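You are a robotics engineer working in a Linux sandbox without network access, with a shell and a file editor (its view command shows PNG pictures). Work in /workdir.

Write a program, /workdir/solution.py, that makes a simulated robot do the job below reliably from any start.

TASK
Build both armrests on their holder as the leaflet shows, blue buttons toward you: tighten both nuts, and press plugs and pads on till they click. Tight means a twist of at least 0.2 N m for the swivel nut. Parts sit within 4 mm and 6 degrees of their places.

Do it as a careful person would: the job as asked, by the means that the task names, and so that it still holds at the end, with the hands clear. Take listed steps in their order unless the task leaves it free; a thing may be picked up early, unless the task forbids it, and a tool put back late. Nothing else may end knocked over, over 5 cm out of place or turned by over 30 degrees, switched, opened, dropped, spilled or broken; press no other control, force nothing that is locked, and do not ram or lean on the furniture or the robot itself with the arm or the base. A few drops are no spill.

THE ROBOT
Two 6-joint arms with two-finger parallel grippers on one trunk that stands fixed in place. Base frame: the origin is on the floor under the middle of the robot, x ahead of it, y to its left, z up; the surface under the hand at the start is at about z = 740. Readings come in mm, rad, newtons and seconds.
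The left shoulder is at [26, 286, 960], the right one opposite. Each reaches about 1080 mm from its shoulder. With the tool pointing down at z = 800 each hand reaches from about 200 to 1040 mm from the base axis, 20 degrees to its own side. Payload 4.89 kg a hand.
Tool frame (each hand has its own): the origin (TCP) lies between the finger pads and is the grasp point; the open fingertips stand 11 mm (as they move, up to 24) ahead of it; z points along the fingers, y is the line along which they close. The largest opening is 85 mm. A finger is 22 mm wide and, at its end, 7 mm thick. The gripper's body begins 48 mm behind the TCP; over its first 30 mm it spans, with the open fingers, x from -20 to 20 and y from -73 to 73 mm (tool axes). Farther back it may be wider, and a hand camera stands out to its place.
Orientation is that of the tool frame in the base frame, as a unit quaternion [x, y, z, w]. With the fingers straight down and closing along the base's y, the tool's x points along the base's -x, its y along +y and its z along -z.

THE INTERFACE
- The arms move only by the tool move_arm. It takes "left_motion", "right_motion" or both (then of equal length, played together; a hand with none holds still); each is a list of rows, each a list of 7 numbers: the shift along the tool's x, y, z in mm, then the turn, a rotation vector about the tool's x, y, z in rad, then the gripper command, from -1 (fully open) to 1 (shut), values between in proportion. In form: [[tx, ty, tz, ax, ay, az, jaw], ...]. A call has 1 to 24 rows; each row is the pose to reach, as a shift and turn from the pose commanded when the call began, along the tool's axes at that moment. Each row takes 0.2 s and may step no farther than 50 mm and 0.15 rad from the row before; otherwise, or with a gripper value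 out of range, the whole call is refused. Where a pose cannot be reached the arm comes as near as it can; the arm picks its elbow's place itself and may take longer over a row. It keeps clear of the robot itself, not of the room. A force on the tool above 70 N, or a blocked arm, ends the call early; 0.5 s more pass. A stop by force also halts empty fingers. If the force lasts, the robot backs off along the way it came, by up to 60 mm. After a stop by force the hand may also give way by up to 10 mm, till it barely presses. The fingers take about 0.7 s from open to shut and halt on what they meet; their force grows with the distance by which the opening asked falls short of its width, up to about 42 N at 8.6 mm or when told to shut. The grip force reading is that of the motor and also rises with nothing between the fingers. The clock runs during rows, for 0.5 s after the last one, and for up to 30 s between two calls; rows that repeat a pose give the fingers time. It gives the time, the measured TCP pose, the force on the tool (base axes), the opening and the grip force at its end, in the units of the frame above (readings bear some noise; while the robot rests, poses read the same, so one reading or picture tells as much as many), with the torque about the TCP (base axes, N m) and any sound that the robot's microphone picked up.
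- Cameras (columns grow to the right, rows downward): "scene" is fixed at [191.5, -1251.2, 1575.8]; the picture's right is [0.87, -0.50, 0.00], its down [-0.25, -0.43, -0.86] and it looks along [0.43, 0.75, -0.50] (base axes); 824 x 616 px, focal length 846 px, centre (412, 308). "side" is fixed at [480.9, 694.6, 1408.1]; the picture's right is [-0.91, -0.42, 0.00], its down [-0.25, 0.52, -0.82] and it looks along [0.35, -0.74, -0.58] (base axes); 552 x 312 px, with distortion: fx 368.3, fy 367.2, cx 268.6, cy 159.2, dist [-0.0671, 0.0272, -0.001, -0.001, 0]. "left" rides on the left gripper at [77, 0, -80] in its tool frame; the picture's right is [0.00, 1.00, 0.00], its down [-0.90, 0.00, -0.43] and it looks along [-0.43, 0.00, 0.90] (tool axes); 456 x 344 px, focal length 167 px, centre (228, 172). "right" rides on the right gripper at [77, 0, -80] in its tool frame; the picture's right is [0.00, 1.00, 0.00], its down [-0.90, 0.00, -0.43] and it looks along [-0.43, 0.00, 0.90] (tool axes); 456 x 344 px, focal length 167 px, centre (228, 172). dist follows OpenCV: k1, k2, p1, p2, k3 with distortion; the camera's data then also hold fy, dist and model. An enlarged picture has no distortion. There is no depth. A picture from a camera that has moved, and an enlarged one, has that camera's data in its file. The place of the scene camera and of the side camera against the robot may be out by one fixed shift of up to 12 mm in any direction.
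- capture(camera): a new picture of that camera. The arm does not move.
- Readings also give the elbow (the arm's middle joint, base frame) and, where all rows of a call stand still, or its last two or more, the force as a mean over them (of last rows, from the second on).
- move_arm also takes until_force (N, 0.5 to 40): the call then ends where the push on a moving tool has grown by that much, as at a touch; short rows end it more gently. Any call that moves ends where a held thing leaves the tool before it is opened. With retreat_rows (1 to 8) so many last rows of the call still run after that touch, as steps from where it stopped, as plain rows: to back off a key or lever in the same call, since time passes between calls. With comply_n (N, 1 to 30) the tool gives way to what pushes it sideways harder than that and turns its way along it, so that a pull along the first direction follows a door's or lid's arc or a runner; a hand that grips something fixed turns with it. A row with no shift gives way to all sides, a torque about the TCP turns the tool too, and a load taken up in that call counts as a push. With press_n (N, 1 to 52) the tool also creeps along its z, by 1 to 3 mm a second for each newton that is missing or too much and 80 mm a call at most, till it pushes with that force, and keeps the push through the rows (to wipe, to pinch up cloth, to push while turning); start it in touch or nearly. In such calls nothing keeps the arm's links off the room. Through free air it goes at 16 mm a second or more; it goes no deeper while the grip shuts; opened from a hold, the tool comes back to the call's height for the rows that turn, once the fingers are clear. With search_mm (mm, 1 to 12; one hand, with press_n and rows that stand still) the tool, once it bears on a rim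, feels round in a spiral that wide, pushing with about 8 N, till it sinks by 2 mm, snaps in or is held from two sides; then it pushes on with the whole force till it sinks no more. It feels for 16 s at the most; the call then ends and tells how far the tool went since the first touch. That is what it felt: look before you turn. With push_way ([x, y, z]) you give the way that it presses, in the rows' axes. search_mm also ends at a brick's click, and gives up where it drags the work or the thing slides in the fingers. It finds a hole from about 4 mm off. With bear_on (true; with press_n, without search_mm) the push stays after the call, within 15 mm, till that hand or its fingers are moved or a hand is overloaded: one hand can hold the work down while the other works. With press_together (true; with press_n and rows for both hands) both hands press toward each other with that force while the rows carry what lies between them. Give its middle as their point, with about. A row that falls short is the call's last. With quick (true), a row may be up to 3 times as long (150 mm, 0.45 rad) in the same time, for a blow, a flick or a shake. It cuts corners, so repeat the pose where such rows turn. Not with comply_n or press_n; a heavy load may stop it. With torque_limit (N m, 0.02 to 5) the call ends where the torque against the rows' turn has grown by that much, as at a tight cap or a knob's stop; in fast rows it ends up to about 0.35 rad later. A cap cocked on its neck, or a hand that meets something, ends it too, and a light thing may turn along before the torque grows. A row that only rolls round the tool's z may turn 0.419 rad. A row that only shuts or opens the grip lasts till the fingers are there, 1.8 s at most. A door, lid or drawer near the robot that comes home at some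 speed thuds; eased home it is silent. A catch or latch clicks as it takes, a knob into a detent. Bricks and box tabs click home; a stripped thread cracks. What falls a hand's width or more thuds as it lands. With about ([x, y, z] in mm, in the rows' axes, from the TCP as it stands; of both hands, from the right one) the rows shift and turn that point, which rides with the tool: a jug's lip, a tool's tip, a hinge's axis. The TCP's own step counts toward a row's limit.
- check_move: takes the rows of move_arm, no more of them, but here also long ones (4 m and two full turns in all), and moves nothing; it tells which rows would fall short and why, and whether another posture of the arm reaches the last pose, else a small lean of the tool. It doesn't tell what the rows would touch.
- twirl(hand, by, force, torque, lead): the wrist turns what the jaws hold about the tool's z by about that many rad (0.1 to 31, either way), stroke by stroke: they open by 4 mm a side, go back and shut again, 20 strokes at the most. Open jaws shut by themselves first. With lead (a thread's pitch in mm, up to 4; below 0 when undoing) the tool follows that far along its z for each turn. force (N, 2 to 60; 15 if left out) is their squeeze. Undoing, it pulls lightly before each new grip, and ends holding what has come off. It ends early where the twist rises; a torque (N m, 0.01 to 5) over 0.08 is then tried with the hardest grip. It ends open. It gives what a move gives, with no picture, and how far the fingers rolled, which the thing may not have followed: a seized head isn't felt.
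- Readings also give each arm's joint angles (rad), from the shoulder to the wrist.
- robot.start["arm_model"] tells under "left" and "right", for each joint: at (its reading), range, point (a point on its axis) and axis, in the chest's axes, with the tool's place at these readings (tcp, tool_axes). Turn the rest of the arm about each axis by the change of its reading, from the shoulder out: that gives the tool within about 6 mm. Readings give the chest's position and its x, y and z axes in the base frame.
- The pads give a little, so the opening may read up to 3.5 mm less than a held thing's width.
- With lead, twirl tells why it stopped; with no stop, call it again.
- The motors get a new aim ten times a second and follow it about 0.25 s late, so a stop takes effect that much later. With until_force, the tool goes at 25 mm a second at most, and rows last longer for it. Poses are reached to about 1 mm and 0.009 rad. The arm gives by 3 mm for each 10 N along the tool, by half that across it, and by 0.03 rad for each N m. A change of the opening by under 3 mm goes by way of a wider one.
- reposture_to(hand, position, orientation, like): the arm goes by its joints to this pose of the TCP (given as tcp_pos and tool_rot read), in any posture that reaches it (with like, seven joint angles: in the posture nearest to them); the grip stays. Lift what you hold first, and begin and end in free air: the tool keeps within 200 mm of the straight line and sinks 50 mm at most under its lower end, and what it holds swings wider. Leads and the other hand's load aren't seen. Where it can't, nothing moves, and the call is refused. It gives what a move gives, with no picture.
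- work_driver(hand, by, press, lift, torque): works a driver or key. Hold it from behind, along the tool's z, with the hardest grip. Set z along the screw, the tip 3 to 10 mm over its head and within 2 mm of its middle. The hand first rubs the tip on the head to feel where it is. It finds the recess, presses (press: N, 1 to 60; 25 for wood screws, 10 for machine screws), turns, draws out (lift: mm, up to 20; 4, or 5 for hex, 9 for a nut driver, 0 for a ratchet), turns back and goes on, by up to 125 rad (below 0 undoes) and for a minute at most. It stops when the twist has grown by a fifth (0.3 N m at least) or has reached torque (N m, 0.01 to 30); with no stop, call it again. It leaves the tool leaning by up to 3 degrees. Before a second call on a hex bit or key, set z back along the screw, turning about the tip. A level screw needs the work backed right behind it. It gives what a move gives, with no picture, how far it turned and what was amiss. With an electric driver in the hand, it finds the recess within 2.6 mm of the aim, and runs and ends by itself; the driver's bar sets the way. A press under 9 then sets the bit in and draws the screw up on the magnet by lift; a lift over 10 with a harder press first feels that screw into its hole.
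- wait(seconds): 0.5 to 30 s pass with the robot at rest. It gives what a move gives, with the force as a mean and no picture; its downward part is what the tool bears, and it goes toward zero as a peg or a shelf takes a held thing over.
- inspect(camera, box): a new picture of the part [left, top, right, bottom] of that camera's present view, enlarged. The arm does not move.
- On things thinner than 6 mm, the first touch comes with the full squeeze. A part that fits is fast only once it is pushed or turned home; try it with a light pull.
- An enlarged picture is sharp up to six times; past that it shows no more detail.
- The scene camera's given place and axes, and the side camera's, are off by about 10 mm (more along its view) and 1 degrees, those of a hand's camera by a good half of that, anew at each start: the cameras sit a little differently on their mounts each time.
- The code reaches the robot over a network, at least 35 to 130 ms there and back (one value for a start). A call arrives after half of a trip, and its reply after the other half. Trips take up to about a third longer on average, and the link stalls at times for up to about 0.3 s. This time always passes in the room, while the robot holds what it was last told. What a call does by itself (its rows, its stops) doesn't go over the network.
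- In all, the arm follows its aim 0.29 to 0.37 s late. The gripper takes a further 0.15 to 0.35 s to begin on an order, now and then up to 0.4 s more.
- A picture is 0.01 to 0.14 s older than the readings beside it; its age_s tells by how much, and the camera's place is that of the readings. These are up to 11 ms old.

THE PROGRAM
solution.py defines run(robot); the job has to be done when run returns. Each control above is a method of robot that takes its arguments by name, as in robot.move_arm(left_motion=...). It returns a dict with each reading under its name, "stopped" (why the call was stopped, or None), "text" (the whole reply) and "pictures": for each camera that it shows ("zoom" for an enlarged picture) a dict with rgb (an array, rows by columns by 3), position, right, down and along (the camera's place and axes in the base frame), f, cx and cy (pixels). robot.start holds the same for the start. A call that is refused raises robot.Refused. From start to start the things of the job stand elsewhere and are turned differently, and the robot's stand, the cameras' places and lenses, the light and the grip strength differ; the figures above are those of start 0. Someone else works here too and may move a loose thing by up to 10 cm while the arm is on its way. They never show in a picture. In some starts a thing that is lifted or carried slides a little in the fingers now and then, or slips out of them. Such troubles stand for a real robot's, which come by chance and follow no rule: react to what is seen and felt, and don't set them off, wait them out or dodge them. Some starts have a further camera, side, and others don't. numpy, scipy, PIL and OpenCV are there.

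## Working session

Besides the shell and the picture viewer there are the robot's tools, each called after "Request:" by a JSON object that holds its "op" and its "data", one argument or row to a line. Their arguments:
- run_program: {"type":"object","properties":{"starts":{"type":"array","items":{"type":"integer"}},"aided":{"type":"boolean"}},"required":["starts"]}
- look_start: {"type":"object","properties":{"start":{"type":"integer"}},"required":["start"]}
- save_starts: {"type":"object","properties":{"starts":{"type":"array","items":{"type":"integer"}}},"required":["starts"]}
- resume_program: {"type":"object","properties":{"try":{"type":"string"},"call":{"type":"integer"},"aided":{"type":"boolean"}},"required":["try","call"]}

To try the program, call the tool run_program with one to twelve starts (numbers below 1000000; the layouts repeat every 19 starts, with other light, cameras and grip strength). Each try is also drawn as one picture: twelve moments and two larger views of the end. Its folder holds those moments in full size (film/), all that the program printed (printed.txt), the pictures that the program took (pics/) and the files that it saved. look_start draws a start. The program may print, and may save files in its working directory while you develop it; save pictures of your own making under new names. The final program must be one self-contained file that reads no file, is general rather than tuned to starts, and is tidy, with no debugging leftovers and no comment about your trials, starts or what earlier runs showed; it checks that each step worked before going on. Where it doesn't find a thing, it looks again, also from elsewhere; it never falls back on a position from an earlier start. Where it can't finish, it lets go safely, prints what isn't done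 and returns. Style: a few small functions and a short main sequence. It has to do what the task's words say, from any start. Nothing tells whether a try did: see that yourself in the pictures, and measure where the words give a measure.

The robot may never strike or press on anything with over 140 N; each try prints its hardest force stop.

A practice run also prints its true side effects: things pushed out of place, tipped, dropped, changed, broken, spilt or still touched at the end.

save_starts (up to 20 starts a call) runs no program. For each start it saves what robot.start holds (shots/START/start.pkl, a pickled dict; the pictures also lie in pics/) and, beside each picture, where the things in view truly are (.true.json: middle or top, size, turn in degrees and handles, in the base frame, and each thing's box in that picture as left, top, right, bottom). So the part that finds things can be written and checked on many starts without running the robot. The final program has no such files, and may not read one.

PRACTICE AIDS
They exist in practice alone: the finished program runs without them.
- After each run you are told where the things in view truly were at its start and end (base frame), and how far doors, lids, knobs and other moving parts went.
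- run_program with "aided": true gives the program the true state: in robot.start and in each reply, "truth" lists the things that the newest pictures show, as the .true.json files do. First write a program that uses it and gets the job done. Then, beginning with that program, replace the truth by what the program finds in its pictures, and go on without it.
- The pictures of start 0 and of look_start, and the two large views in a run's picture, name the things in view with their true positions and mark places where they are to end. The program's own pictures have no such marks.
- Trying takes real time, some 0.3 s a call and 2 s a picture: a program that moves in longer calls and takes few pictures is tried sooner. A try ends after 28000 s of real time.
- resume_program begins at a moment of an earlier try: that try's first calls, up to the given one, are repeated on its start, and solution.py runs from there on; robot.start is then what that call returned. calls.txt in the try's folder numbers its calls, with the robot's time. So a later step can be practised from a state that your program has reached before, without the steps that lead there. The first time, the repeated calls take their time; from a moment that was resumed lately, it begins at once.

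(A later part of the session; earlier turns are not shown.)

```bash
cd /workdir/src; cat ../mk.sh; cat d_arm.py e_find.py f_plan.py
```

```text
cd /workdir/src; cat [a-h]_*.py > ../final.py; cat ../final.py z_log.py > ../solution.py; python -m pyflakes ../final.py 2>/dev/null; python -c "import ast;ast.parse(open('/workdir/solution.py').read())"; wc -l ../final.py

# ---------------------------------------------------------------- moving

OPEN = 85.0
CAMERA = placed([77, 0, -80], Rotation.from_matrix([[0, -0.9022, -0.4312], [1, 0, 0], [0, -0.4312, 0.9022]]))


def fingertip(opening):
    """How far the fingertips stand ahead of the TCP."""
    return np.sqrt(57.5 ** 2 - (opening / 2 - 5.5) ** 2) - 33


@lru_cache(None)
def hand_balls(opening):
    """Rows of x, y, z and radius that cover the gripper and its camera, in the tool's frame."""
    y, z = opening / 2, fingertip(opening)
    finger = [(x, y + out, z - back, 2.5) for x in (-11, 0, 11) for out in (0, 7) for back in (2.5, 12, 22)]
    finger += [(0, y + 13, z - 32, 14), (0, y / 2 + 36, z - 56, 20), (0, 52, -72, 23)]
    finger += [(x, out, -56, 8) for x in (-12, 0, 12) for out in (0, 14, 28)]
    body = [(0, 0, -back, 42) for back in (105, 140, 175, 210, 270)]
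    body += [(-36, 0, -100, 26), (82, 0, -97, 26), (50, 0, -115, 18)]
    return np.r_[finger, np.multiply(finger, [1, -1, 1, 1]), body]


def posture(side, T):
    """For tool poses: the reach to spare, the arm's bearing, the last joint's angle and points along the links."""
    shoulder = np.array([60, 420 * side, 960])
    wrist = T[..., :3, 3] - 242 * T[..., :3, 2]
    x, y = wrist[..., 0] - shoulder[0], wrist[..., 1] - shoulder[1]
    bearing = np.arctan2(y, x) + np.arcsin(134 * side / np.hypot(x, y).clip(135))
    across = np.stack([-np.sin(bearing), np.cos(bearing), 0 * bearing], -1)
    ahead = unit(np.cross(T[..., :3, 2], across))
    roll = np.arctan2((T[..., :3, 1] * ahead).sum(-1), -(T[..., :3, 0] * ahead).sum(-1))
    bend = wrist - 100 * ahead
    end = bend + 134 * side * across
    span = norm(end - shoulder, axis=-1)
    rise = np.sqrt((817 ** 2 - span ** 2).clip(0))[..., None] / 2
    elbow = (shoulder + end) / 2 + rise * np.cross(unit(end - shoulder), across)
    links = [wrist, (wrist + bend) / 2, bend, (bend + end) / 2] + [end + (elbow - end) * k / 7 for k in range(8)]
    return 817 - span, np.degrees(bearing), np.degrees(roll), np.stack(links, -2)


def within_reach(side, T):
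    """The poses, drawn toward the shoulder as far as the arm needs."""
    T = np.array(T)
    for _ in range(4):
        lack = (2 - posture(side, T)[0]).clip(0)
        T[..., :2, 3] -= lack[..., None] * unit(T[..., :2, 3] - [60, 420 * side])
    return T


def sweep(side, A, B):
    """Closely spaced poses from A to B, turning the way round that the wrist allows."""
    start = Rotation.from_matrix(A[:3, :3])
    turn = Rotation.from_matrix(B[:3, :3]) * start.inv()
    yaw = 2 * np.arctan2(*turn.as_quat()[2:])
    swing = (Rotation.from_rotvec([0, 0, -yaw]) * turn).as_rotvec()
    _, bearing, roll, _ = posture(side, np.array([A, B]))
    yaw += 2 * np.pi * round((np.diff(bearing - roll)[0] - np.degrees(yaw)) / 360)
    shift = B[:3, 3] - A[:3, 3]
    share = np.linspace(0, 1, 2 + int(max(norm(shift) / 12, np.hypot(yaw, norm(swing)) / 0.04)))[:, None]
    path = np.tile(A, (len(share), 1, 1))
    path[:, :3, 3] += share * shift
    path[:, :3, :3] = (Rotation.from_rotvec(share * [0, 0, yaw]) * Rotation.from_rotvec(share * swing) * start).as_matrix()
    return within_reach(side, path)


def gaps(side, poses, opening, things, load=None):
    """For tool poses: the room left over the table, that of the arm's thick parts alone, and to each thing (up to 25)."""
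    local = hand_balls(round(opening))
    if load is not None:
        local = np.r_[local, np.c_[load, np.zeros(len(load))]]
    links = posture(side, poses)[3]
    centres = np.concatenate([local[:, :3] @ poses[:, :3, :3].transpose(0, 2, 1) + poses[:, None, :3, 3], links], 1)
    radii = np.r_[local[:, 3], np.full(links.shape[1], 50)]
    height = centres[..., 2] - radii - TABLE
    room = np.vstack([height.min(1), height[:, radii > 15].min(1), np.full((len(things), len(poses)), 25.0)])
    for row, thing in zip(room[2:], things):
        shape = SHAPES[thing.name]
        which, ball = np.nonzero(height < apply(thing.T, shape.skin)[:, 2].max() + 30 - TABLE)
        inside = apply(inv(thing.T), centres[which, ball])
        outside = norm((np.abs(inside - shape.middle) - shape.half).clip(0), axis=1)
        near = outside - radii[ball] < 25
        distance = np.maximum(shape.distance(inside[near]), np.where(outside[near] > 0, outside[near], -99))
        np.minimum.at(row, which[near], distance - radii[ball[near]])
    return room


def route(side, A, B, opening, things, load=None):
    """The lowest clear way from A to B, as three legs: up, across and down; or None."""
    @lru_cache(None)
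    def climb(at_end, rise):
        low = B if at_end else A
        leg = sweep(side, low, within_reach(side, raised(low, rise)))
        room = gaps(side, leg, opening, things, load)
        return leg if (room >= np.minimum(room[:, :1], 4) - 0.5).all() else None

    rises, tight = (0, 25, 55, 100, 160, 240, 330), None
    for first, last in sorted(product(rises, rises), key=lambda pair: sum(pair) + max(pair)):
        up, down = climb(False, first), climb(True, last)
        if up is not None and down is not None:
            across = sweep(side, up[-1], down[-1])
            room, gained = gaps(side, across, opening, things, load), 3 * np.arange(len(across))
            if room.min() > 22:
                return [up, across, down[::-1]]
            if not tight and (room > np.minimum(room[:, :1] + gained, room[:, -1:] + gained[::-1]).clip(None, 9) - 0.5).all():
                tight = [up, across, down[::-1]]
                if len(across) < 5:
                    break
    return tight


class Arm:
    def __init__(self, robot, name, side):
        self.robot, self.name, self.side = robot, name, side
        self.opening, self.mount, self.heard = OPEN, np.eye(4), ""
        self.read(robot.start)
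        self.aim = self.T

    def read(self, reply):
        self.T = placed(reply[self.name + "_tcp_pos"], Rotation.from_quat(reply[self.name + "_tool_rot"]))
        self.width, self.force = reply[self.name + "_grip_width"], np.array(reply[self.name + "_ft_force"])
        self.heard += "".join(line for line in reply["text"].splitlines() if line.startswith("heard"))
        return reply

    def play(self, poses, **options):
        """Runs the poses as rows, and tells whether they ran without a stop."""
        for k in range(0, len(poses), 20):
            batch = poses[k:k + 20]
            rows = [[*twist(inv(self.aim) @ T).tolist(), float(1 - 2 * self.opening / OPEN)] for T in batch]
            if self.read(self.robot.move_arm(**{self.name + "_motion": rows}, **options))["stopped"]:
                self.aim = self.T
                return False
            self.aim = batch[-1]
        self.aim = between(self.aim, self.T, 1 if {"press_n", "comply_n"} & set(options) else 0.35)
        return True

    def follow(self, legs, step=45, rest=0, **options):
        """Runs along closely spaced poses in rows of up to step mm, pausing between the legs."""
        poses, last = [], self.aim
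        for leg in (leg for leg in legs if len(legs) == 1 or not np.allclose(leg[0], leg[-1], atol=0.01)):
            poses += poses[-1:]
            for T, following in zip(leg, [*leg[1:], None]):
                jump = None if following is None else twist(inv(last) @ following)
                if jump is None or norm(jump[:3]) > step or norm(jump[3:]) > 0.13:
                    count = int(np.ceil(norm(T[:3, 3] - last[:3, 3]) / step))
                    poses += [between(last, T, k / count) for k in range(1, count)] + [T]
                    last = T
        return self.play(poses + [last] * (rest or not poses), **options)

    def go(self, goal, step=45, rest=0, **options):
        return self.follow([sweep(self.side, self.aim, goal)], step, rest, **options)

    def grip(self, opening):
        self.opening = min(opening, OPEN)
        return self.play([self.aim])

    def view(self, point, radius):
        """A picture of the hand's camera, enlarged to show that far round the point."""
        q = apply(inv(self.T @ CAMERA), point)
        half = np.array([228 / 172, 1]) * np.clip(167 * radius * norm(q) / q[2] ** 2, 29, 172)
        centre = np.clip([228, 172] + 167 * q[:2] / q[2], half, [456, 344] - half)
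        reply = self.robot.inspect(camera=self.name, box=[*(centre - half).tolist(), *(centre + half).tolist()])
        return View(reply["pictures"]["zoom"], self.mount)


def sight_pose(side, point, distance, turn=0, lean=-10, off=8):
    """A tool pose whose camera sees the point beside the fingers; it leans outward as far as reach needs."""
    bearing = np.degrees(np.arctan2(point[1] - 420 * side, point[0] - 60)) + 8 * side
    T = pose(0, 0, 0, bearing + turn, 180 - lean - off) @ pose(z=-distance) @ pose(pitch=off) @ inv(pose(*CAMERA[:3, 3]))
    options = [pose(*point, bearing, -more) @ pose(yaw=-bearing) @ T for more in range(0, 62, 2)]
    return next((T for T in options if posture(side, T)[0] > 10), within_reach(side, options[-1]))



# ---------------------------------------------------------------- finding things

WORKTOP = np.array([[-410, -650], [400, 650]])  # round the holder
UPRIGHT = ((0, 0),)


def rests(name, tilts, step=6):
    """The thing lying on the table with its middle over the origin, at each of the tilts and all turns."""
    shape, poses = SHAPES[name], []
    for tilt in tilts:
        T = pose(0, 0, 0, 0, *tilt)
        T[:3, 3] = [*-apply(T, shape.middle)[:2], TABLE - any(tilt) * apply(T, shape.points)[:, 2].min()]
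        turns = KINDS[name].turns if name in KINDS and not any(tilt) else 1
        poses += [pose(yaw=yaw) @ T for yaw in np.arange(0, 360 / turns, step)]
    return poses


def is_upright(T):
    return T[2, 2] > 0.9


def spread(name, T, shift, rise=0.0, tilt=0.0):
    """How far a fit may move a thing; a round one that stands upright has no turn to find."""
    return shift, shift, rise, shift * (not (name in KINDS and KINDS[name].turns == ROUND and abs(T[2, 2]) > 0.9)), tilt, tilt


def likeness(view, name, T):
    """How well the picture shows that thing there, by its outline and its colour."""
    _, _, _, length, strength = view.match(SHAPES[name], T, 1.5)
    score = length @ strength / (length.sum() + 1e-9)
    score *= min(1, 1.3 * view.holds(view.project(SHAPES[name].skin, T)).mean())
    if name in KINDS:
        tint = np.array(KINDS[name].tint)
        slack = [0.25 + abs(tint[2]), 0.11, 0.14] + 0.38 * np.abs(tint)
        score /= 1 + (((colour(view, name, T) - tint) / slack) ** 6).sum()
    return score


def judge(views, name, T, shift=4.0, reaches=(4, 2.5, 1.5, 1.5)):
    """Fits a thing in the views that show it, and gives its pose and its likeness in the best of them."""
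    views = [view for view in views if view.shows(name, T)]
    if not views:
        return T, 0.0
    T, _ = fit(views, name, T, spread(name, T, shift), reaches)
    return T, max(likeness(view, name, T) for view in views)


def about_turn(name, T):
    pivot = pose(*apply(T, SHAPES[name].middle))
    return pivot @ pose(yaw=180) @ inv(pivot) @ T


def overlaps(thing, things):
    return any((SHAPES[other.name].distance(apply(inv(other.T) @ thing.T, SHAPES[thing.name].skin)) < 0).mean() > 0.15
               for other in things)


def search(views, name, tilts, area):
    """The likely poses of a part, each with its likeness, the best first."""
    guesses = candidates(views, name, rests(name, tilts, 6 if len(tilts) == 1 else 10), area, 8)
    if name in ("sleeve", "column"):
        guesses += [about_turn(name, T) for T in guesses[:3]]
    return sorted((judge(views, name, T) for T in guesses), key=lambda guess: -guess[1])


def find_leaflet(views, holder):
    turned = [pose(z=TABLE, yaw=yaw) @ pose(x=-100) for yaw in range(-24, 25, 2)]
    guesses = candidates(views, "leaflet", turned, holder.middle[:2] + [[180, -250], [480, 250]], 12)
    return max((fit([view for view in views if view.holds(view.project(SHAPES["leaflet"].skin, T)).any()],
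                    "leaflet", T, (10, 10, 0, 3), (9, 6, 4, 2, 1.5)) for T in guesses), key=lambda guess: guess[1])


# ---------------------------------------------------------------- planning

SLACK = 12.0


@dataclass
class Move:
    """A part's way to a goal. The tool's pose in the part's frame is pick at first, and grasp once it is squeezed."""
    cost: float
    side: int
    thing: Thing
    goal: np.ndarray
    pick: np.ndarray
    grasp: np.ndarray
    width: float

    def way(self, start, end, things):
        """The route of the tool while it holds the part, or None."""
        load = apply(inv(self.grasp), SHAPES[self.thing.name].skin)
        return route(self.side, start, end, self.width, [other for other in things if other is not self.thing], load)


def backed(T, share=1.0):
    """The pose from which the hand goes in to T, and to which it withdraws."""
    return raised(T, 25 * share) @ pose(z=-50 * share)


@lru_cache(None)
def grasps(name):
    """For each pinch of a part: its width, the tool's poses before and after the squeeze, and their costs."""
    kind, found = KINDS[name], []
    options = np.array(list(product((0, 180) if kind.turns == 1 else (0,), (-5, 5, *range(-180, 180, 10)),
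                                    (0, -7, 7, -14, 14), (1, 0.7, 0.45))))
    for rank, (x, z, turn, width, depth) in enumerate(kind.pinches):
        poses = np.array([[pose(x, 0, z, turn + yaw, 180 - lean, askew * k) @ pose(z=share * depth - fingertip(width))
                           for yaw, lean, askew, share in options] for k in (1, 0)])
        found.append((width, *poses, 3 * rank + 0.07 * options[:, 2] ** 2 + 12 * (1 - options[:, 3])))
    return found


def alike(name, T):
    """All poses in which the part looks as it does at T."""
    return np.array([T @ pose(yaw=360 * k / KINDS[name].turns) for k in range(KINDS[name].turns)])


def visits(poses, rise):
    """Poses that the hand passes when it goes in to these and lifts from them."""
    return np.array([poses, raised(poses, rise), backed(poses, 0.4), backed(poses)])


def strain(side, poses, rise, cost):
    """The costs of these tool poses, raised by how awkward they are; infinite where the arm can't take them."""
    lean = np.degrees(np.arccos(-poses[..., 2, 2].clip(-1, 1)))
    cost = np.where((lean < 76) & (np.abs(poses[..., 2, 1]) < 0.35), cost + 0.15 * lean, np.inf)
    spare, _, roll, _ = posture(side, visits(poses[cost < np.inf], rise))
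    roll = np.abs(roll).max(0)
    cost[cost < np.inf] += np.where((spare.min(0) > 4) & (roll < 166), (roll / 120) ** 2, np.inf)
    return cost


def crowding(side, poses, rise, cost, opening, things):
    """The costs of these tool poses, raised by what stands near; infinite where the hand would touch something."""
    cost, possible = cost.copy(), cost < np.inf
    room = gaps(side, visits(poses[possible], rise).reshape(-1, 4, 4), opening, things).reshape(2 + len(things), 4, -1).min(1)
    cost[possible] += np.where(room.min(0) > 0.8, ((14 - room[1:]).clip(0) ** 2).sum(0) / 20, np.inf)
    return cost


def pinch_move(side, thing, pinch, goals, things, rise, limit):
    """The easiest move by this arm and pinch, if there is one that costs less than the limit."""
    width, before, after, cost = pinch
    others, best = [other for other in things if other is not thing], None
    starts, distance = alike(thing.name, thing.T), norm(goals[:, :3, 3] - thing.middle, axis=1, keepdims=True)
    picks, places = starts[:, None] @ before, goals[:, None] @ after
    lever = np.abs(np.cross(thing.middle - picks[..., :3, 3], picks[..., :3, 1])[..., 2])
    taking = strain(side, picks, 30, cost + 0.15 * lever)
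    placing = strain(side, places, rise, np.where(taking.min(0) < limit, 0.01 * (distance - distance.min()), np.inf))
    least = taking.min(0) + placing.min(0)
    for batch in np.array_split(least.argsort(), 30):
        if least[batch[0]] >= limit:
            break
        first = crowding(side, picks[:, batch], 30, taking[:, batch], width + SLACK, things)
        hopeful = np.where(first.min(0) + placing[:, batch] < limit, placing[:, batch], np.inf)
        last = crowding(side, places[:, batch], rise, hopeful, width + SLACK, others)
        total = first.min(0) + last.min(0)
        if total.min() < limit:
            k, limit = total.argmin(), total.min()
            turn = inv(thing.T) @ starts[first[:, k].argmin()]
            best = Move(limit, side, thing, goals[last[:, k].argmin()] @ inv(turn),
                        turn @ before[batch[k]], turn @ after[batch[k]], width)
    return best


def plan(thing, goals, things, rise=20):
    """The easiest move of a part to one of the goals, coming down from that high; or None."""
    best = None
    for pinch, side in product(grasps(thing.name), (1, -1)):
        move = pinch_move(side, thing, pinch, np.array(goals), things, rise, best.cost if best else np.inf)
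        if move and move.way(thing.T @ move.pick, raised(move.goal, rise) @ move.grasp, things):
            best = move
    return best


def free_spots(thing, things, side):
    """Places on the table, near the part, that have room for it and for the hand of that side."""
    holder, radius = next(other for other in things if other.name == "holder"), SHAPES[thing.name].radius
    (near, right), (_, left) = WORKTOP + np.array([[1], [-1]]) * (radius + 30)
    spots = apply(holder.T, list(product(np.arange(near, 150, 25), np.arange(right, left, 25), [10])))
    reach = norm(spots[:, :2] - [60, 420 * side], axis=1)
    cost = norm(spots - thing.middle, axis=1) + 20 * (np.abs(reach - 630) - 170).clip(0)
    for other in things:
        if other is not thing:
            points = apply(other.T, SHAPES[other.name].skin)
            room = norm(spots[:, None, :2] - points[:, :2], axis=-1).min(1)
            tall = points[:, 2].max() > TABLE + 60 or other is holder
            cost += 10 * (max(radius + 35, 130 * tall) - room).clip(0) + 1e4 * (room < radius + 8)
    chosen = []
    for spot in spots[np.argsort(cost)[:(cost < 1e4).sum()]]:
        if len(chosen) < 3 and all(norm(spot - other) > 110 for other in chosen):
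            chosen.append(spot)
    return [pose(*spot[:2]) for spot in chosen]


def restaging(thing, things, side):
    """A move that stands the part upright on a free spot within that side's reach, or at least tips it that way."""
    steps = [tilt for tilt in KINDS[thing.name].falls if pose(0, 0, 0, 0, *tilt)[2, 2] > thing.T[2, 2] + 0.3]
    wishes = [(UPRIGHT, range(-60, 61, 30)), (UPRIGHT, range(0, 360, 30))] + [(steps, range(0, 360, 30))] * bool(steps)
    spots = free_spots(thing, things, side)
    moves = (plan(thing, [spot @ pose(yaw=yaw) @ rest for spot, yaw, rest in product(spots, yaws, rests(thing.name, tilts, 360))], things)
             for tilts, yaws in wishes if spots)
    return next(filter(None, moves), None)
```

```bash
cd /workdir/src; cat g_bench.py h_job.py
```

```text
# ---------------------------------------------------------------- looking about

SPOTS = np.array([(x, y, 0) for k, y in enumerate(range(-520, 521, 260)) for x in (-260, -20, 220)[::(-1) ** k]])
SEARCH_ORDER = "pad", "sleeve", "column", "plate", "collar", "disc", "nut", "spacer", "latch", "plug"


class Bench:
    """The two arms, and what is known of the things on the table."""

    def __init__(self, robot):
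        self.arms = {1: Arm(robot, "left", 1), -1: Arm(robot, "right", -1)}
        self.fixed, self.loose, self.built = {}, [], {}
        self.vetted, self.fastened = set(), set()

    def things(self):
        return [*self.fixed.values(), *self.loose, *self.built.values()]

    def missing(self):
        return [name for name in SEARCH_ORDER if sum(thing.name == name for thing in self.things()) < 2]

    def due(self, name):
        """Which loose part of that name goes to which side."""
        parts = sorted((thing for thing in self.loose if thing.name == name), key=lambda thing: thing.middle[1])
        return dict(zip((side for side in (-1, 1) if (name, side) not in self.built), parts))

    def nearest_arm(self, point):
        return self.arms[1 if point[1] > 0 else -1]

    def seat(self, name, side):
        """A part's place in the armrest of that side, lined up with its base as that was last seen."""
        kind, holder = KINDS[name], self.fixed["holder"].T
        base = inv(holder) @ self.built[kind.base, side].T if (kind.base, side) in self.built else pose(y=95 * side)
        yaw = np.degrees(np.arctan(base[1, 0] / base[0, 0])) + 180 * (name == "column" and side < 0)
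        return holder @ pose(*base[:2, 3], kind.height, yaw) @ pose(x=kind.ahead)


def drive(bench, arm, goal):
    legs = route(arm.side, arm.aim, goal, arm.opening, bench.things())
    if not (legs and arm.follow(legs, rest=2)):
        raise Setback("the arm's way is not clear")


def park(bench, arm):
    goal = pose(420, 500 * arm.side, 1080, 0, 180)
    if norm(arm.aim[:3, 3] - goal[:3, 3]) > 10:
        drive(bench, arm, goal)


def travel(bench, arm, goal, opening=None):
    """Takes an empty hand to the goal, once the other arm has made room."""
    park(bench, bench.arms[-arm.side])
    if opening is not None:
        arm.opening = min(arm.opening, opening)
    drive(bench, arm, goal)
    if opening is not None and opening > arm.opening:
        arm.grip(opening)


def look(bench, arm, point, distance, radius, angles=((0, -10),)):
    """Views of the point from each (turn, lean) at which the hand has room."""
    views = []
    for angle in angles:
        goal = sight_pose(arm.side, point, distance, *angle)
        if gaps(arm.side, goal[None], arm.opening, bench.things()).min() > 15:
            travel(bench, arm, goal)
            views.append(arm.view(point, radius))
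    return views


def calibrate(bench, arm, T):
    """Fits the camera's mount and the holder's pose together; gives that pose and a score."""
    views = look(bench, arm, T[:3, 3], 340, 140, ((0, 30, 5), (80, 0, 15), (0, -20, 15), (-80, 0, 10)))

    def scene(x):
        for view in views:
            view.T = view.given @ pose(*x[:6])
        return [(view, SHAPES["holder"], T @ pose(*x[6:])) for view in views]

    x, score = refine(scene, (4, 4, 4, 1, 1, 1, 10, 10, 0.3, 3), (14, 9, 6, 4, 2.5, 1.5, 1.5))
    arm.mount = pose(*x[:6])
    return T @ pose(x[6], x[7], 0, x[9]), score


def find_holder(bench):
    """Finds the holder and calibrates both hand cameras on it."""
    turned = [pose(z=TABLE, yaw=yaw) for yaw in range(-90, 90, 5)]
    for x, y in ((800, -50), (800, 50), (750, -250), (750, 200), (600, -50)):
        arm = bench.nearest_arm((x, y))
        view, = look(bench, arm, np.array([x, y, TABLE]), 520, 220)
        guesses = [fit([view], "holder", T, (5, 5, 0, 3), (4, 3, 2, 1.5))
                   for T in candidates([view], "holder", turned, np.array([[x - 200.0, y - 250], [x + 200, y + 250]]), 5)]
        T, _ = max(guesses, key=lambda guess: guess[1] * (colour(view, "holder", guess[0])[2] > 0.06))
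        T, score = calibrate(bench, arm, T)
        if score > 0.3:
            other, score = calibrate(bench, bench.arms[-arm.side], T)
            if score > 0.3:
                bench.fixed["holder"] = Thing("holder", between(T, other, 0.5))
                return
    raise Setback("the holder is not to be found")


def survey(bench, spots):
    """Views of spots on the table, which are given in the holder's frame."""
    points = apply(bench.fixed["holder"].T, spots)
    return [view for point in points for view in look(bench, bench.nearest_arm(point), point, 480, 200)]


def explain(views, things):
    for view, thing in product(views, things):
        view.explain(thing)


def examine(bench, name, point, floors=(0, 11.2)):
    """Looks from three sides for a part that lies near the point in any way; gives it, or None."""
    radius = SHAPES[name].radius
    views = look(bench, bench.nearest_arm(point), point, 300 + radius, 55 + radius, ((0, -10), (70, 20), (-70, 20)))
    explain(views, bench.things())
    area = point[:2] + np.array([[-45, -45], [45, 45]])

    def rated(T, rise=0.0, tilt=0.0):
        T, _ = fit(views, name, T, spread(name, T, 4, rise, tilt), (8, 5, 3, 2, 1.5, 1.5))
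        return np.mean([likeness(view, name, T) for view in views]) - 0.04 * bool(tilt), T

    guesses = [T for tilt, floor in product(UPRIGHT + KINDS[name].falls, floors) if views
               for T in candidates(views, name, [raised(T, floor) for T in rests(name, [tilt])], area, 1)]
    guesses += [about_turn(name, T) for T in guesses if name in ("sleeve", "column")]
    guesses = sorted(map(rated, guesses), key=lambda guess: -guess[0])[:3]
    score, T = max(guesses + [rated(T, 8, 10) for _, T in guesses], key=lambda guess: guess[0], default=(0, None))
    return Thing(name, T) if score > 0.24 else None


def take_stock(bench, views, untouched=False):
    """Brings the knowledge of the table up to date; parts that nothing has touched yet stand upright."""
    for thing in list(bench.loose):
        if any(view.holds(view.project(SHAPES[thing.name].skin, thing.T)).all() for view in views):
            thing.T, score = judge(views, thing.name, thing.T)
            if score < 0.2:
                bench.loose.remove(thing)
    explain(views, bench.things())
    if "leaflet" not in bench.fixed:
        T, score = find_leaflet(views, bench.fixed["holder"])
        if score > 0.25:
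            bench.fixed["leaflet"] = Thing("leaflet", T)
            explain(views, [bench.fixed["leaflet"]])
    for name in bench.missing():
        tilts = UPRIGHT if untouched else UPRIGHT + KINDS[name].falls
        for T, score in search(views, name, tilts, bench.fixed["holder"].middle[:2] + WORKTOP)[:4]:
            thing = Thing(name, T)
            if name in bench.missing() and score > (0.28 if untouched else 0.2) and not overlaps(thing, bench.things()):
                thing = thing if untouched else examine(bench, name, thing.middle)
                if thing:
                    bench.loose.append(thing)
                    explain(views, [thing])


def look_again(bench, point):
    """Looks over the table round the point, then farther and from elsewhere as long as a part is missing."""
    here = apply(inv(bench.fixed["holder"].T), point) * [1, 1, 0]
    near = [here, *sorted(SPOTS, key=lambda spot: norm(spot - here))[:3]]
    for spots in (near, SPOTS, SPOTS * [1, 0.85, 0] + [80, 130, 0], SPOTS * [1, 0.85, 0] - [80, 130, 0]):
        take_stock(bench, survey(bench, spots))
        if not bench.missing():
            return


# ---------------------------------------------------------------- handling parts

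PECKS = [[(0, 0), (0, 0), (1.5, 0), (-1.5, 0)], [(0, 0), (0, 1.5), (0, -1.5), (2.5, 0), (-2.5, 0)],
         [(0, 0), (1.6, 1.6), (-1.6, 1.6), (-1.6, -1.6), (1.6, -1.6)]]
CLICKING = "plug", "pad"


def close_view(arm, name, T):
    return arm.view(apply(T, SHAPES[name].middle), max(45, 1.1 * SHAPES[name].radius + 12))


def lower(arm, goal, step, force):
    """Goes down to the goal or till the tool touches, and gives the height that is left."""
    arm.go(raised(goal, -2), step, until_force=force)
    return arm.T[2, 3] - goal[2, 3]


def line_up(arm, goal, point):
    """Repeats a move till the point, given in the tool's frame, is right over its aim."""
    for _ in range(5):
        if not arm.go(goal, 10) or norm((apply(arm.T, point) - apply(goal, point))[:2]) < 0.6:
            return


def holds(arm, move):
    return arm.opening == 0 and -5 < arm.width - move.width < 3


def check_hold(arm, move):
    if not holds(arm, move):
        raise Setback(f"the {move.thing.name} is not in the fingers")


def withdraw(arm, opening):
    arm.grip(opening)
    arm.go(within_reach(arm.side, backed(arm.aim)), 20)


def take(bench, move):
    """Looks closely at the part, and grips it."""
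    arm, thing = bench.arms[move.side], move.thing
    travel(bench, arm, backed(thing.T @ move.pick), move.width + SLACK)
    T, score = judge([close_view(arm, thing.name, thing.T)], thing.name, thing.T, 5, (16, 10, 6, 4, 2.5, 1.5, 1.5))
    if score < 0.18:
        bench.loose.remove(thing)
        raise Setback(f"the {thing.name} is not where it was")
    thing.T, goal = T, T @ move.pick
    if gaps(arm.side, sweep(arm.side, arm.aim, goal), arm.opening, bench.things()).min() < -1.5:
        raise Setback(f"the hand has no room at the {thing.name}")
    arm.go(backed(goal, 0.4), 10, until_force=8)
    if not arm.go(goal, 3, until_force=8) and norm(arm.T[:3, 3] - goal[:3, 3]) > 3.5:
        raise Setback(f"the hand met something over the {thing.name}")
    move.grasp = move.grasp @ pose(*(inv(goal) @ arm.T)[:3, 3] * [1, 0, 1])
    arm.grip(0)
    check_hold(arm, move)


def carry(bench, move, goal):
    """Takes the held part to that pose."""
    arm = bench.arms[move.side]
    legs = move.way(arm.aim, goal @ move.grasp, bench.things())
    arrived = legs and arm.follow(legs, 25, rest=2)
    check_hold(arm, move)
    if not arrived:
        raise Setback(f"the way of the {move.thing.name} is not clear")


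def measure_grasp(arm, move):
    """Finds how the part sits in the fingers; it may have slid along them or swung between them."""
    name, held = move.thing.name, inv(move.grasp)
    view = close_view(arm, name, arm.T @ held)

    def rated(start, sigma, handicap):
        x, score = refine(lambda x: [(view, SHAPES[name], arm.T @ pose(*x) @ start @ held)], sigma, (10, 6, 4, 2.5, 1.5, 1.5))
        return score - handicap, pose(*x) @ start @ held

    guesses = [rated(pose(), (1.5, 1, 1.5, 0.7, 1, 0.7), 0)]
    guesses += [rated(pose(x, 0, z, 0, swing), (4, 1, 4, 1, 6, 1), 0.03)
                for x, z, swing in ((0, 0, 0), (5, 0, 0), (-5, 0, 0), (0, 5, 0), (0, 0, 9), (0, 0, -9))]
    move.grasp = inv(max(guesses, key=lambda guess: guess[0])[1])


def set_down(bench, move, goal):
    arm = bench.arms[move.side]
    carry(bench, move, raised(goal, 20))
    measure_grasp(arm, move)
    arm.go(raised(goal, 8) @ move.grasp, 10)
    height = lower(arm, goal @ move.grasp, 2, 5)
    check_hold(arm, move)
    if height > 4:
        raise Setback(f"something lies under the {move.thing.name}")
    withdraw(arm, move.width + SLACK)
    move.thing.T = goal


@contextmanager
def holding(bench, move):
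    """Grips a part for what follows; after a setback it goes back to where it was, or counts as lost."""
    arm = bench.arms[move.side]
    try:
        take(bench, move)
        yield arm
    except Setback:
        if holds(arm, move):
            with suppress(Setback):
                set_down(bench, move, move.thing.T)
        if holds(arm, move):
            lower(arm, raised(arm.aim, TABLE - move.grasp[2, 3].clip(-5, 0) - arm.aim[2, 3]), 4, 6)
        if arm.opening == 0 and move.thing in bench.loose:
            bench.loose.remove(move.thing)
        withdraw(arm, max(arm.width, move.width) + SLACK * (arm.opening == 0))
        raise


def restage(bench, move):
    with holding(bench, move):
        set_down(bench, move, move.goal)


def press(arm, force):
    """Presses straight down, and tells whether something clicked."""
    arm.play([arm.aim] * 8, press_n=force, push_way=(-arm.aim[2, :3]).tolist())
    return "snap" in arm.heard or "click" in arm.heard


def enter(arm, move, goal):
    """Brings the held part down on what is to take it, and tells whether it went on."""
    kind, tool = KINDS[move.thing.name], goal @ move.grasp
    mouth = kind.entry - kind.drop
    line_up(arm, raised(tool, mouth + 4), inv(move.grasp)[:3, 3])
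    height = lower(arm, raised(tool, max(mouth - 6, 0)), 1.5, 5) + max(mouth - 6, 0)
    if move.thing.name == "plug":
        press(arm, 25)
        height = arm.T[2, 3] - tool[2, 3]
    check_hold(arm, move)
    if height > mouth - 3:
        arm.go(raised(arm.aim, mouth + 4 - height), 10)
    return height <= mouth - 3


def slide_home(arm, move, goal):
    """Lowers a part that has gone on all the way, easing it where it sticks."""
    for turn in (0, 0, 1.5, -1.5, 3, -3):
        tool = goal @ pose(yaw=turn) @ move.grasp
        if arm.T[2, 3] - tool[2, 3] < 1.5 or lower(arm, tool, 4, 10) < 3:
            return True
        check_hold(arm, move)
        goal = pose(*(arm.T @ inv(move.grasp) - goal)[:2, 3].clip(-1, 1)) @ goal
    return False


def square_up(bench, arm, T):
    """Turns the held top of an armrest back within its play, till it is square with the holder."""
    local, axis = inv(bench.fixed["holder"].T) @ T, pose(*T[:3, 3])
    arm.go(axis @ pose(yaw=-np.degrees(np.arctan(local[1, 0] / local[0, 0]))) @ inv(axis) @ arm.aim, torque_limit=0.8)


def put_on(bench, move, side):
    """Takes a part to its seat, feels it on, and lets it go there."""
    name, kind = move.thing.name, KINDS[move.thing.name]
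    over = raised(move.goal, kind.entry - kind.drop + 20)
    with holding(bench, move) as arm:
        for pecks in PECKS:
            carry(bench, move, over)
            measure_grasp(arm, move)
            arm.go(over @ move.grasp, 10)
            arm.heard = ""
            goal = next((goal for goal in (pose(*peck) @ move.goal for peck in pecks) if enter(arm, move, goal)), None)
            if goal is not None and (name in CLICKING or slide_home(arm, move, goal)):
                break
        else:
            raise Setback(f"the {name} does not go on")
        if name in CLICKING and any("snap" in arm.heard or press(arm, force) for force in (20, 30)):
            bench.fastened.add(move.thing)
        if name == "pad":
            square_up(bench, arm, move.goal)
        move.thing.T = raised(move.goal, -kind.drop)
        bench.loose.remove(move.thing)
        bench.built[name, side] = move.thing
        withdraw(arm, move.width + SLACK)


# ---------------------------------------------------------------- the job

def plan_step(bench, thing, side, things):
    kind = KINDS[thing.name]
    goals = alike(thing.name, raised(bench.seat(thing.name, side), kind.drop))
    return plan(thing, goals, things, kind.entry - kind.drop + 20)


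def make_room(bench, name):
    """Sets aside parts that are awkward to fetch now, or that the growing armrests would box in."""
    order, holder = list(KINDS), bench.fixed["holder"]
    for step, side in product(range(order.index(name), len(order)), (-1, 1)):
        thing = bench.due(order[step]).get(side)
        if thing and thing not in bench.vetted and (thing.name == name or norm(thing.middle - holder.middle) < 330):
            future = [*bench.fixed.values(), *(other for other in bench.loose if order.index(other.name) >= step)]
            future += [Thing(part, bench.seat(part, s)) for s in (1, -1) for part in order[:step + (s != side)]]
            move = plan_step(bench, thing, side, future)
            aside = (not move or move.cost > 23) and restaging(thing, bench.things(), side)
            if aside and (not move or aside.cost < move.cost):
                restage(bench, aside)
            elif move:
                bench.vetted.add(thing)


def next_move(bench, name, side):
    """The move that takes a part of that name to its seat; what hinders it is set aside first."""
    for _ in range(4):
        part = bench.due(name).get(side)
        if not part:
            raise Setback(f"no {name} is in sight")
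        move = plan_step(bench, part, side, bench.things())
        if move:
            return move
        nearest = sorted(bench.loose, key=lambda thing: norm(thing.middle - part.middle))[:3]
        move = next(filter(None, (restaging(thing, bench.things(), side) for thing in nearest)), None)
        if not move:
            break
        restage(bench, move)
    raise Setback(f"the hands can't get at the {name}")


def from_on_top(side, point):
    """The tool's pose that points straight down at the point, with the wrist in the middle of its range."""
    T = pose(*point, 0, 180)
    return pose(*point, posture(side, T)[1], 180)


def press_home(bench, thing, side):
    arm = bench.arms[side]
    goal = from_on_top(side, thing.middle + [0, 0, SHAPES[thing.name].half[2] + fingertip(0)])
    travel(bench, arm, raised(goal, 30), 0)
    arm.heard = ""
    height = lower(arm, goal, 2, 5)
    clicked = press(arm, 35)
    withdraw(arm, 20)
    if not clicked and height > 1.5:
        raise Setback(f"the {thing.name} does not click")


def tighten(bench, thing, side):
    arm = bench.arms[side]
    goal = from_on_top(side, thing.T[:3, 3] + [0, 0, 3.5 + fingertip(25.5)])
    travel(bench, arm, raised(goal, 30), 40)
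    line_up(arm, raised(goal, 12), np.zeros(3))
    lower(arm, raised(goal, 2), 3, 8)
    for _ in range(6):
        stopped = arm.read(arm.robot.twirl(hand=arm.name, by=31, torque=0.35, lead=1.25))["stopped"]
        arm.aim = arm.T
        if stopped:
            break
    withdraw(arm, 42)
    if "rose to the torque" not in (stopped or ""):
        raise Setback("the nut is not tight yet")
    thing.T = raised(bench.seat("nut", side), -6.5)


def inspect(bench, name, side):
    """Checks that a part sits in its place, and measures what the next part is lined up with."""
    order, thing = list(KINDS), bench.built[name, side]
    base = bench.built[KINDS[order[min(order.index(name) + 1, 9)]].base, side]
    big = max(thing, base, key=lambda part: SHAPES[part.name].radius)
    radius = SHAPES[big.name].radius
    views = look(bench, bench.arms[side], big.middle, 200 + radius, max(45, radius + 10), ((60, 20), (-60, 20)))
    if not views:
        raise Setback("the armrest can't be looked at")
    T, score = fit(views, name, thing.T, spread(name, thing.T, 3, 3), (10, 6, 4, 2.5, 1.5, 1.5))
    if score < 0.15 or norm(T[:3, 3] - thing.T[:3, 3]) > 4:
        del bench.built[name, side]
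        bench.loose += filter(None, [examine(bench, name, thing.middle, (KINDS[name].height,))])
        raise Setback(f"the {name} is not in its place")
    base.T, _ = fit(views, base.name, base.T, spread(base.name, base.T, 4), (10, 6, 4, 2.5, 1.5, 1.5))


def build(bench, name, side):
    """One step of the leaflet for one armrest; it takes up again where a setback left it."""
    if (name, side) not in bench.built:
        make_room(bench, name)
        put_on(bench, next_move(bench, name, side), side)
    inspect(bench, name, side)
    thing = bench.built[name, side]
    if name in (*CLICKING, "nut") and thing not in bench.fastened:
        (tighten if name == "nut" else press_home)(bench, thing, side)
        bench.fastened.add(thing)
        inspect(bench, name, side)


def persist(bench, name, side):
    for attempt in range(8):
        try:
            if attempt:
                look_again(bench, max(bench.arms.values(), key=lambda arm: abs(arm.T[2, 3] - 1080)).T[:3, 3])
            return build(bench, name, side)
        except Setback as setback:
            print(f"Looking again: {setback}.")
    raise Setback(f"the {name} has failed too often")


def run(robot):
    bench = Bench(robot)
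    steps = [(name, side) for name in KINDS for side in (-1, 1)]
    try:
        find_holder(bench)
        take_stock(bench, survey(bench, SPOTS), untouched=True)
        while steps:
            persist(bench, *steps[0])
            steps.pop(0)
    except Setback as setback:
        print(f"Stopped: {setback}. Not done:", ", ".join(f"{bench.arms[side].name} {name}" for name, side in steps))
    for arm in bench.arms.values():
        with suppress(Setback):
            park(bench, arm)
```

```bash
cd /workdir; cat src/z_log.py; cat dev/v.py dev/ed.py dev/plan2.py
```

```text
import pickle, time, traceback, builtins
np.set_printoptions(precision=1,suppress=True,linewidth=200)
OUT=[]; NOW=[0.0,0]; LOG=open('log.txt','w'); BENCH=[]; SHORT=[]
def log(*a): builtins.print(f'{NOW[0]:.0f}#{NOW[1]}',*a,file=LOG,flush=True)
def print(*a): log('!!',*a); SHORT.append(f'{NOW[0]:.0f} '+' '.join(map(str,a))[:150])
def six(T): return np.r_[T[:3,3],Rotation.from_matrix(T[:3,:3]).as_euler('ZYX',degrees=True)]
_view,_read=Arm.view,Arm.read
def _v(self,point,radius):
    v=_view(self,point,radius); NOW[1]+=1; v.n=len(OUT)
    OUT.append(dict(arm=self.name,tag=traceback.extract_stack(limit=4)[0].name,t=NOW[0],rgb=v.rgb,position=v.given[:3,3],right=v.given[:3,0],down=v.given[:3,1],along=v.given[:3,2],f=v.focal,cx=v.centre[0]+.5,cy=v.centre[1]+.5,mount=self.mount,tool=self.T,width=self.width,fits=[]))
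    return v
def _r(self,r):
    NOW[0]=r['t']; NOW[1]+=hasattr(self,'aim'); _read(self,r); self.r=r
    extra=[l for l in r['text'].split('\n') if l.startswith(('heard','fingers'))]
    st=r.get('stopped') or ''
    if extra or (st and 'as much as was asked' not in st): log('   ',self.name,self.T[:3,3],'w',self.width,st[:170],extra,r.get('stops so far',''))
    return r
Arm.view,Arm.read=_v,_r
def wrap(name,before=None,after=None):
    f=globals()[name]
    def g(*a,**k):
        b=before(*a,**k) if before else None
        r=f(*a,**k)
        if after: after(r,b,*a,**k)
        return r
    globals()[name]=g
def lean(T): return round(np.degrees(np.arccos(-T[2,2].clip(-1,1))))
def mv(m): return f'{m.thing.name} arm{m.side} cost {m.cost:.0f} w{m.width} L{lean(m.thing.T@m.grasp)}/{lean(m.goal@m.grasp)} from {six(m.thing.T)} to {six(m.goal)[:4]}'
def note(views,name,T):
    for v in views: OUT[v.n]['fits']=[f for f in OUT[v.n]['fits'] if f[0]!=name][-5:]+[(name,T)]
def caller(): return [s.name for s in traceback.extract_stack(limit=6) if s.name not in('g','caller','<lambda>')]
wrap('calibrate',after=lambda r,b,bench,arm,T:(BENCH.append(bench),log('cal',arm.name,six(r[0])[:4],round(r[1],2),six(arm.mount))))
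wrap('build',lambda bench,n,s:log('==',n,s,f'cpu {time.process_time():.0f}'))
wrap('put_on',lambda bench,m,s:log('put_on',mv(m)))
wrap('restage',lambda bench,m:log('restage',mv(m)))
wrap('take',after=lambda r,b,bench,m:log('  took w',bench.arms[m.side].width,bench.arms[m.side].r[bench.arms[m.side].name+'_finger_force']))
wrap('judge',after=lambda r,b,views,name,T,*a:(note(views,name,r[0]),log('  close',views[0].n,six(inv(T)@r[0])[:4],round(r[1],2))) if a else None)
wrap('fit',after=lambda r,b,views,name,T,*a:(note(views,name,r[0]),log('  seen',views[0].n,name,six(inv(T)@r[0])[:4],round(r[1],2),six(r[0])[:4])) if 'inspect' in caller()[-1:] else None)
wrap('measure_grasp',lambda arm,m:m.grasp,lambda r,b,arm,m:(OUT[-1]['fits'].append((m.thing.name,arm.T@inv(m.grasp))),log('  held',len(OUT)-1,six(inv(m.grasp)@b))))
wrap('enter',after=lambda r,b,arm,m,goal:log('  enter',r,(goal-m.goal)[:2,3],'at',six(pose(*-m.goal[:3,3])@arm.T@inv(m.grasp)@inv(m.goal)@pose(*m.goal[:3,3])),'F',arm.force))
wrap('lower',after=lambda r,b,arm,goal,*a:log('    lower',round(r,1),(arm.T-goal)[:2,3],'F',arm.force,'stop' if arm.r['stopped'] else ''))
wrap('press',after=lambda r,b,arm,f:log('    press',f,r,arm.T[:3,3],'F',arm.force))
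wrap('square_up',lambda b,arm,T:arm.T,lambda r,b,bench,arm,T:log('  square',six(arm.T@inv(b))[3:],arm.r[arm.name+'_ft_torque']))
wrap('examine',after=lambda r,b,bench,name,point,*a:log('  examine',len(OUT)-3,name,point,r and six(r.T)))
wrap('take_stock',after=lambda r,b,bench,views,**k:log('stock',views and views[0].n,len(views),'missing',bench.missing(),list(bench.fixed)))
_run=run
def run(robot):
    try: _run(robot)
    except Exception: log(traceback.format_exc()); SHORT.append(traceback.format_exc()[-600:])
    finally:
        log('end',f'cpu {time.process_time():.0f}')
        pickle.dump(OUT,open('views.pkl','wb')); builtins.print('\n'.join(SHORT[-6:]))
exec(open('/workdir/dev/load.py').read())
# usage: v.py RUN idx... [-raw] [-cN]
args=[a for a in sys.argv[1:] if not a.startswith('-')]; ims=[];lab=[]
for a in args:
    if not a.replace(':','').isdigit(): O=pickle.load(open(glob.glob(f'/workdir/runs/{a}')[0]+'/views.pkl','rb')); continue
    for i in (range(*map(int,a.split(':'))) if ':' in a else [int(a)]):
        p=O[i]; v=View(p,p['mount']); im=v.rgb.copy()
        if '-raw' not in sys.argv:
            for n,T in p['fits']: draw(v,n,T,im=im)
        ims.append(im); lab.append(f"{i} {p['tag']} {p['t']:.0f}")
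cols=next((int(a[2:]) for a in sys.argv if a.startswith('-c')),3)
sheet(ims,'/workdir/pics/a.png',cols,1,lab)
def sub(p,*pairs):
    p='/workdir/src/'+p; s=open(p).read()
    for a,b in pairs:
        assert a in s,(p,a)
        s=s.replace(a,b)
    open(p,'w').write(s)
def cut(p,a,b,new):
    p='/workdir/src/'+p; s=open(p).read(); i=s.index(a); j=s.index(b,i) if b else len(s); open(p,'w').write(s[:i]+new+s[j:])
exec(open('/workdir/dev/load.py').read())
def desc(m):
    a,b=m.thing.T@m.grasp,m.goal@m.grasp
    return f"{m.thing.name[:4]}{m.cost:.0f}(w{m.width:.0f} L{np.degrees(np.arccos(-a[2,2])):.0f}/{np.degrees(np.arccos(-b[2,2].clip(-1,1))):.0f})"
def restage(bench,m):
    global line
    line+=' >'+desc(m)+str(m.goal[:2,3].round()); m.thing.T=m.goal
_plan=plan
def plan(thing,*a):
    t=time.process_time(); m=_plan(thing,*a)
    if os.environ.get("V"): print(thing.name,thing.middle,len(a[0]),m and desc(m),round(time.process_time()-t,1),flush=True)
    return m
def mkbench(lay):
    things=[Thing(n,T) for n,T in pickle.load(open(f'/workdir/dev/found{lay}.pkl','rb'))]; things[0].T[2,3]=TABLE
    b=Bench.__new__(Bench); b.fixed={t.name:t for t in things[:2]}; b.loose=things[2:]; b.built={}; b.vetted=set(); return b
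if __name__=='__main__':
  for lay in map(int,sys.argv[1:]):
    t0=time.process_time(); b=mkbench(lay); line=''
    for name in KINDS:
        for side in (-1,1):
            make_room(b,name)
            try: m=next_move(b,name,side); th=m.thing
            except Setback: line+=f' NONE {name}{side}'; th=[t for t in b.loose if t.name==name][0]; m=None
            if m and (m.cost>20 or m.width==8): line+=' '+desc(m)
            if m and m.side!=side: line+=' x'+name[:3]
            b.loose.remove(th); th.T=b.seat(name,side); b.built[name,side]=th
    print(lay,line,f'{time.process_time()-t0:.0f}s',flush=True)
```

```bash
cd /workdir; grep -n -A45 "== sleeve 1" runs/018_start21/log.txt | cut -c1-190 | head -70; grep -h held runs/018_start*/log.txt | awk '{$1="";print}' | head -70
```

```text
86:514#224 == sleeve 1 cpu 95
87-514#224 put_on sleeve arm1 cost 11 w46 L0/0 from [974.7 289.8 739.7  78.6   0.    0. ] to [749.9 -65.  777.7   1.3]
88-526#229   close 56 [-0.1 -1.4  0.   0. ] 0.63
89-534#232   took w 46.3 40.6
90-541#235   held 57 [ 0.2 -1.6 -0.9 -0.8  0.9 -0.3]
91-550#242     lower 7.8 [ 0.2 -0.4] F [ 0.1 -0.7  1.6] stop
92-550#243   enter False [0. 0.] at [  0.2  -0.5 101.4  -0.3   0.1   0. ] F [-0.9  0.6 -2.6]
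93-555#247     lower 8.0 [-0.5 -0.2] F [ 0.7  0.  -2.6] stop
94-556#248   enter False [0. 0.] at [  0.1  -0.5 100.6   0.2  -0.4  -0.2] F [ 0.1 -0.5 -1.9]
95-559#250     lower 7.8 [-0.1 -0.2] F [ 0.2 -0.6 -1.7] stop
96-560#251   enter False [1.5 0. ] at [  1.2  -0.5 100.3  -0.3   0.2  -0.1] F [ 0.6  0.3 -2. ]
97-566#257     lower 8.1 [-0.4  0.3] F [ 0.2  0.3 -1.9] stop
98-567#258   enter False [-1.5  0. ] at [ -1.2   0.4 100.6  -0.3  -0.3   0.1] F [-1.  -0.3 -1.6]
99-568#260   held 58 [ 0.2  0.3 -0.8  0.2  0.4 -1.7]
100-574#264     lower 8.8 [0.2 0. ] F [ 0.3 -0.4 -2. ] stop
101-574#265   enter False [0. 0.] at [ -0.9  -0.4 101.4  -0.1  -0.1   0.1] F [ 1.   0.9 -2.6]
102-581#271     lower 8.7 [0.1 0.1] F [-0.6  0.2 -1.6] stop
103-582#272   enter False [0.  1.5] at [  0.1   1.5 101.2  -0.1   0.   -0. ] F [-0.1  0.5 -1.9]
104-585#275     lower 8.5 [ 0.5 -0.2] F [-0.2  0.2 -2.3] stop
105-586#276   enter False [ 0.  -1.5] at [  0.3  -1.8 101.2  -0.1   0.   -0. ] F [ 0.5  0.1 -1.3]
106-590#279     lower 8.6 [ 0.1 -0.4] F [-0.5  0.4 -3.1] stop
107-591#280   enter False [2.5 0. ] at [  2.8  -0.6 101.2  -0.1   0.   -0. ] F [ 0.4 -0.3 -1.1]
108-595#284     lower 8.7 [0.2 0.4] F [-0.2  0.2 -1.5] stop
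109-596#285   enter False [-2.5  0. ] at [ -2.2   0.6 101.4  -0.1   0.   -0. ] F [ 0.3 -0.3 -2.4]
110-598#287   held 59 [-0.5 -0.3 -0.1  0.7 -1.1 -4. ]
111-605#292     lower -2.1 [-0.3 -1.9] F [ 0.3 -1.3 -1.6] 
112-605#292   enter True [0. 0.] at [ 0.  -1.6 88.9 -0.3 -0.2  0.1] F [ 0.3 -1.3 -1.6]
113-612#294     lower 0.7 [ 0.7 -0.4] F [-1.4 -2.5  4.3] 
114-623#300   seen 60 sleeve [0.8 0.4 0.2 0.1] 0.47 [750.7 -64.6 777.9   1.4]
115-623#300   seen 60 sleeve [0.9 0.4 0.  0. ] 0.46 [750.9 -64.6 777.7   1.4]
116-623#300 == latch -1 cpu 98
117-623#300 put_on latch arm-1 cost 11 w16 L0/0 from [ 566.7 -402.   739.7   64.1    0.     0. ] to [ 713.  -255.7  892.7   89.4]
118-632#303   close 62 [-0.6 -0.1  0.  -1.4] 0.42
119-640#306   took w 16.0 40.5
120-644#307     right [ 689.1 -279.1  978. ] w 0.0 stopped in row 16 (right hand): the held thing left the tool; the commanded pose is now the measured one ['heard: thud'] 
121-648#309 !! Looking again: the latch is not in the fingers.
122-676#324   examine 67 latch [ 639.5 -326.3  753.8] [ 639.5 -326.7  738.6   76.1   -0.    -0.4]
123-676#324 stock 63 4 missing [] ['holder', 'leaflet']
124-676#324 == latch -1 cpu 108
125-676#324 put_on latch arm-1 cost 11 w16 L0/0 from [ 639.5 -326.7  738.6   76.1   -0.    -0.4] to [ 713.  -255.7  892.7   89.4]
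126-684#326   close 70 [-0.1 -0.2 -0.   0.4] 0.41
127-692#329   took w 16.0 40.7
128-696#331   held 71 [-0.7 -0.6  0.4 -0.2  0.5  0.1]
129-705#338     lower -3.2 [ 0.  -0.8] F [-0.1  1.5  0. ] 
130-705#338   enter True [0. 0.] at [ 0.  -1.  -0.2  0.1  0.1 -0.2] F [-0.1  1.5  0. ]
131-718#344   seen 72 latch [-0.5  0.3 -0.6  0.3] 0.49 [ 712.7 -256.2  888.6   89.7]
 held 25 [ 0.2 -0.1 0.9 0.1 0.3 0. ]
 held 27 [ 1.1 -0.6 -1.7 0.3 -0.4 -0. ]
 held 31 [-3. -0.3 2.6 -0.1 1.6 -0.3]
 held 35 [-2.1 -0.6 3.1 -0.6 -1. -1.1]
 held 39 [ 0.7 -0.3 0. 0. 0.5 -0.1]
 held 43 [-0.3 -0. 0.6 -0.1 0.6 -0.2]
 held 47 [-0.4 -0.1 -0.4 -0.2 0.9 -0.1]
 held 51 [-0.2 -0.1 0.5 -0.1 -0.4 0.3]
 held 55 [-0. -0.3 0.1 0.3 -0. 0.2]
 held 59 [-0.5 -0. 1.2 0.2 0.3 -0.2]
 held 63 [-0.4 -0.1 0.5 -0.1 0.3 0.1]
 held 67 [-0.2 -0.1 0.8 -0. 0. 0. ]
 held 71 [ 0.2 -0. 0.6 0. 0.1 -0.1]
 held 75 [-0.3 0. 0.4 0.4 0.5 0.1]
 held 79 [ 0.8 -0.2 0.1 -0.2 -0.1 -0.8]
 held 83 [-0.5 0.1 0.9 0. 1.1 -0. ]
 held 87 [-0.6 -0.2 0.9 0. 0.2 -0.1]
 held 91 [-0.9 0.1 0.8 0.1 -0.1 0.2]
 held 97 [ 0. -0.3 -0. 0.1 -0.2 0.1]
 held 103 [ 0.1 -0.1 1.1 -0. 0.8 -0. ]
 held 107 [-0. -0.5 1.8 -0.5 0.5 -0.1]
 held 25 [ 0.1 -0.9 1. -0.1 0. 0.2]
 held 27 [-0.3 -0.5 0.4 -0.1 0.1 0. ]
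 held 29 [-1.8 -0.9 2.7 0.3 0.4 -0.2]
 held 33 [ 0.2 -1.2 -0.3 -0.1 -0.8 -0. ]
 held 37 [-0.4 -1.1 0.7 0. 0.5 -0.2]
 held 41 [-0.1 -0.8 0.8 0.2 0.3 0.1]
 held 45 [-0.9 -1.1 0.8 0. 0.6 -0.2]
 held 49 [ 0.5 -1.3 -0.4 -0.3 0.5 0. ]
 held 53 [-0.8 -1.2 0.8 0.2 -0.2 -0.7]
 held 57 [ 0.2 -1.6 -0.9 -0.8 0.9 -0.3]
 held 58 [ 0.2 0.3 -0.8 0.2 0.4 -1.7]
 held 59 [-0.5 -0.3 -0.1 0.7 -1.1 -4. ]
 right [ 689.1 -279.1 978. ] w 0.0 stopped in row 16 (right hand): the held thing left the tool; the commanded pose is now the measured one ['heard: thud']
 held 71 [-0.7 -0.6 0.4 -0.2 0.5 0.1]
 held 75 [-0.5 -0.8 1. 0.4 0.2 -0.2]
 held 79 [ 0.2 -0.8 0.7 0. -0. -0.1]
 held 83 [ 0.2 -1.2 -0.5 -0.1 -0.1 -0.2]
 held 87 [ 0.5 -1.4 0.8 -0.2 -0.1 -0.1]
 held 89 [-0.1 -0.5 -0.2 0.1 0.4 0.1]
 held 93 [ 0.6 -1.3 3.8 -0.2 -0.1 0.2]
 held 97 [-1.2 -1. 0.8 -0. 0.3 0.2]
 held 101 [ 0.2 -1.1 -0.3 -0. 1.4 -0.1]
 held 105 [ 0.5 -1.1 0.7 -0. 0.1 -0.1]
 held 111 [ 0. -1. 0.6 0.1 0. 0.1]
 held 117 [-0.1 -0.8 7.8 -0. 0.6 0.1]
 held 121 [-0.4 -1.1 1.2 0.1 0.6 0.1]
```

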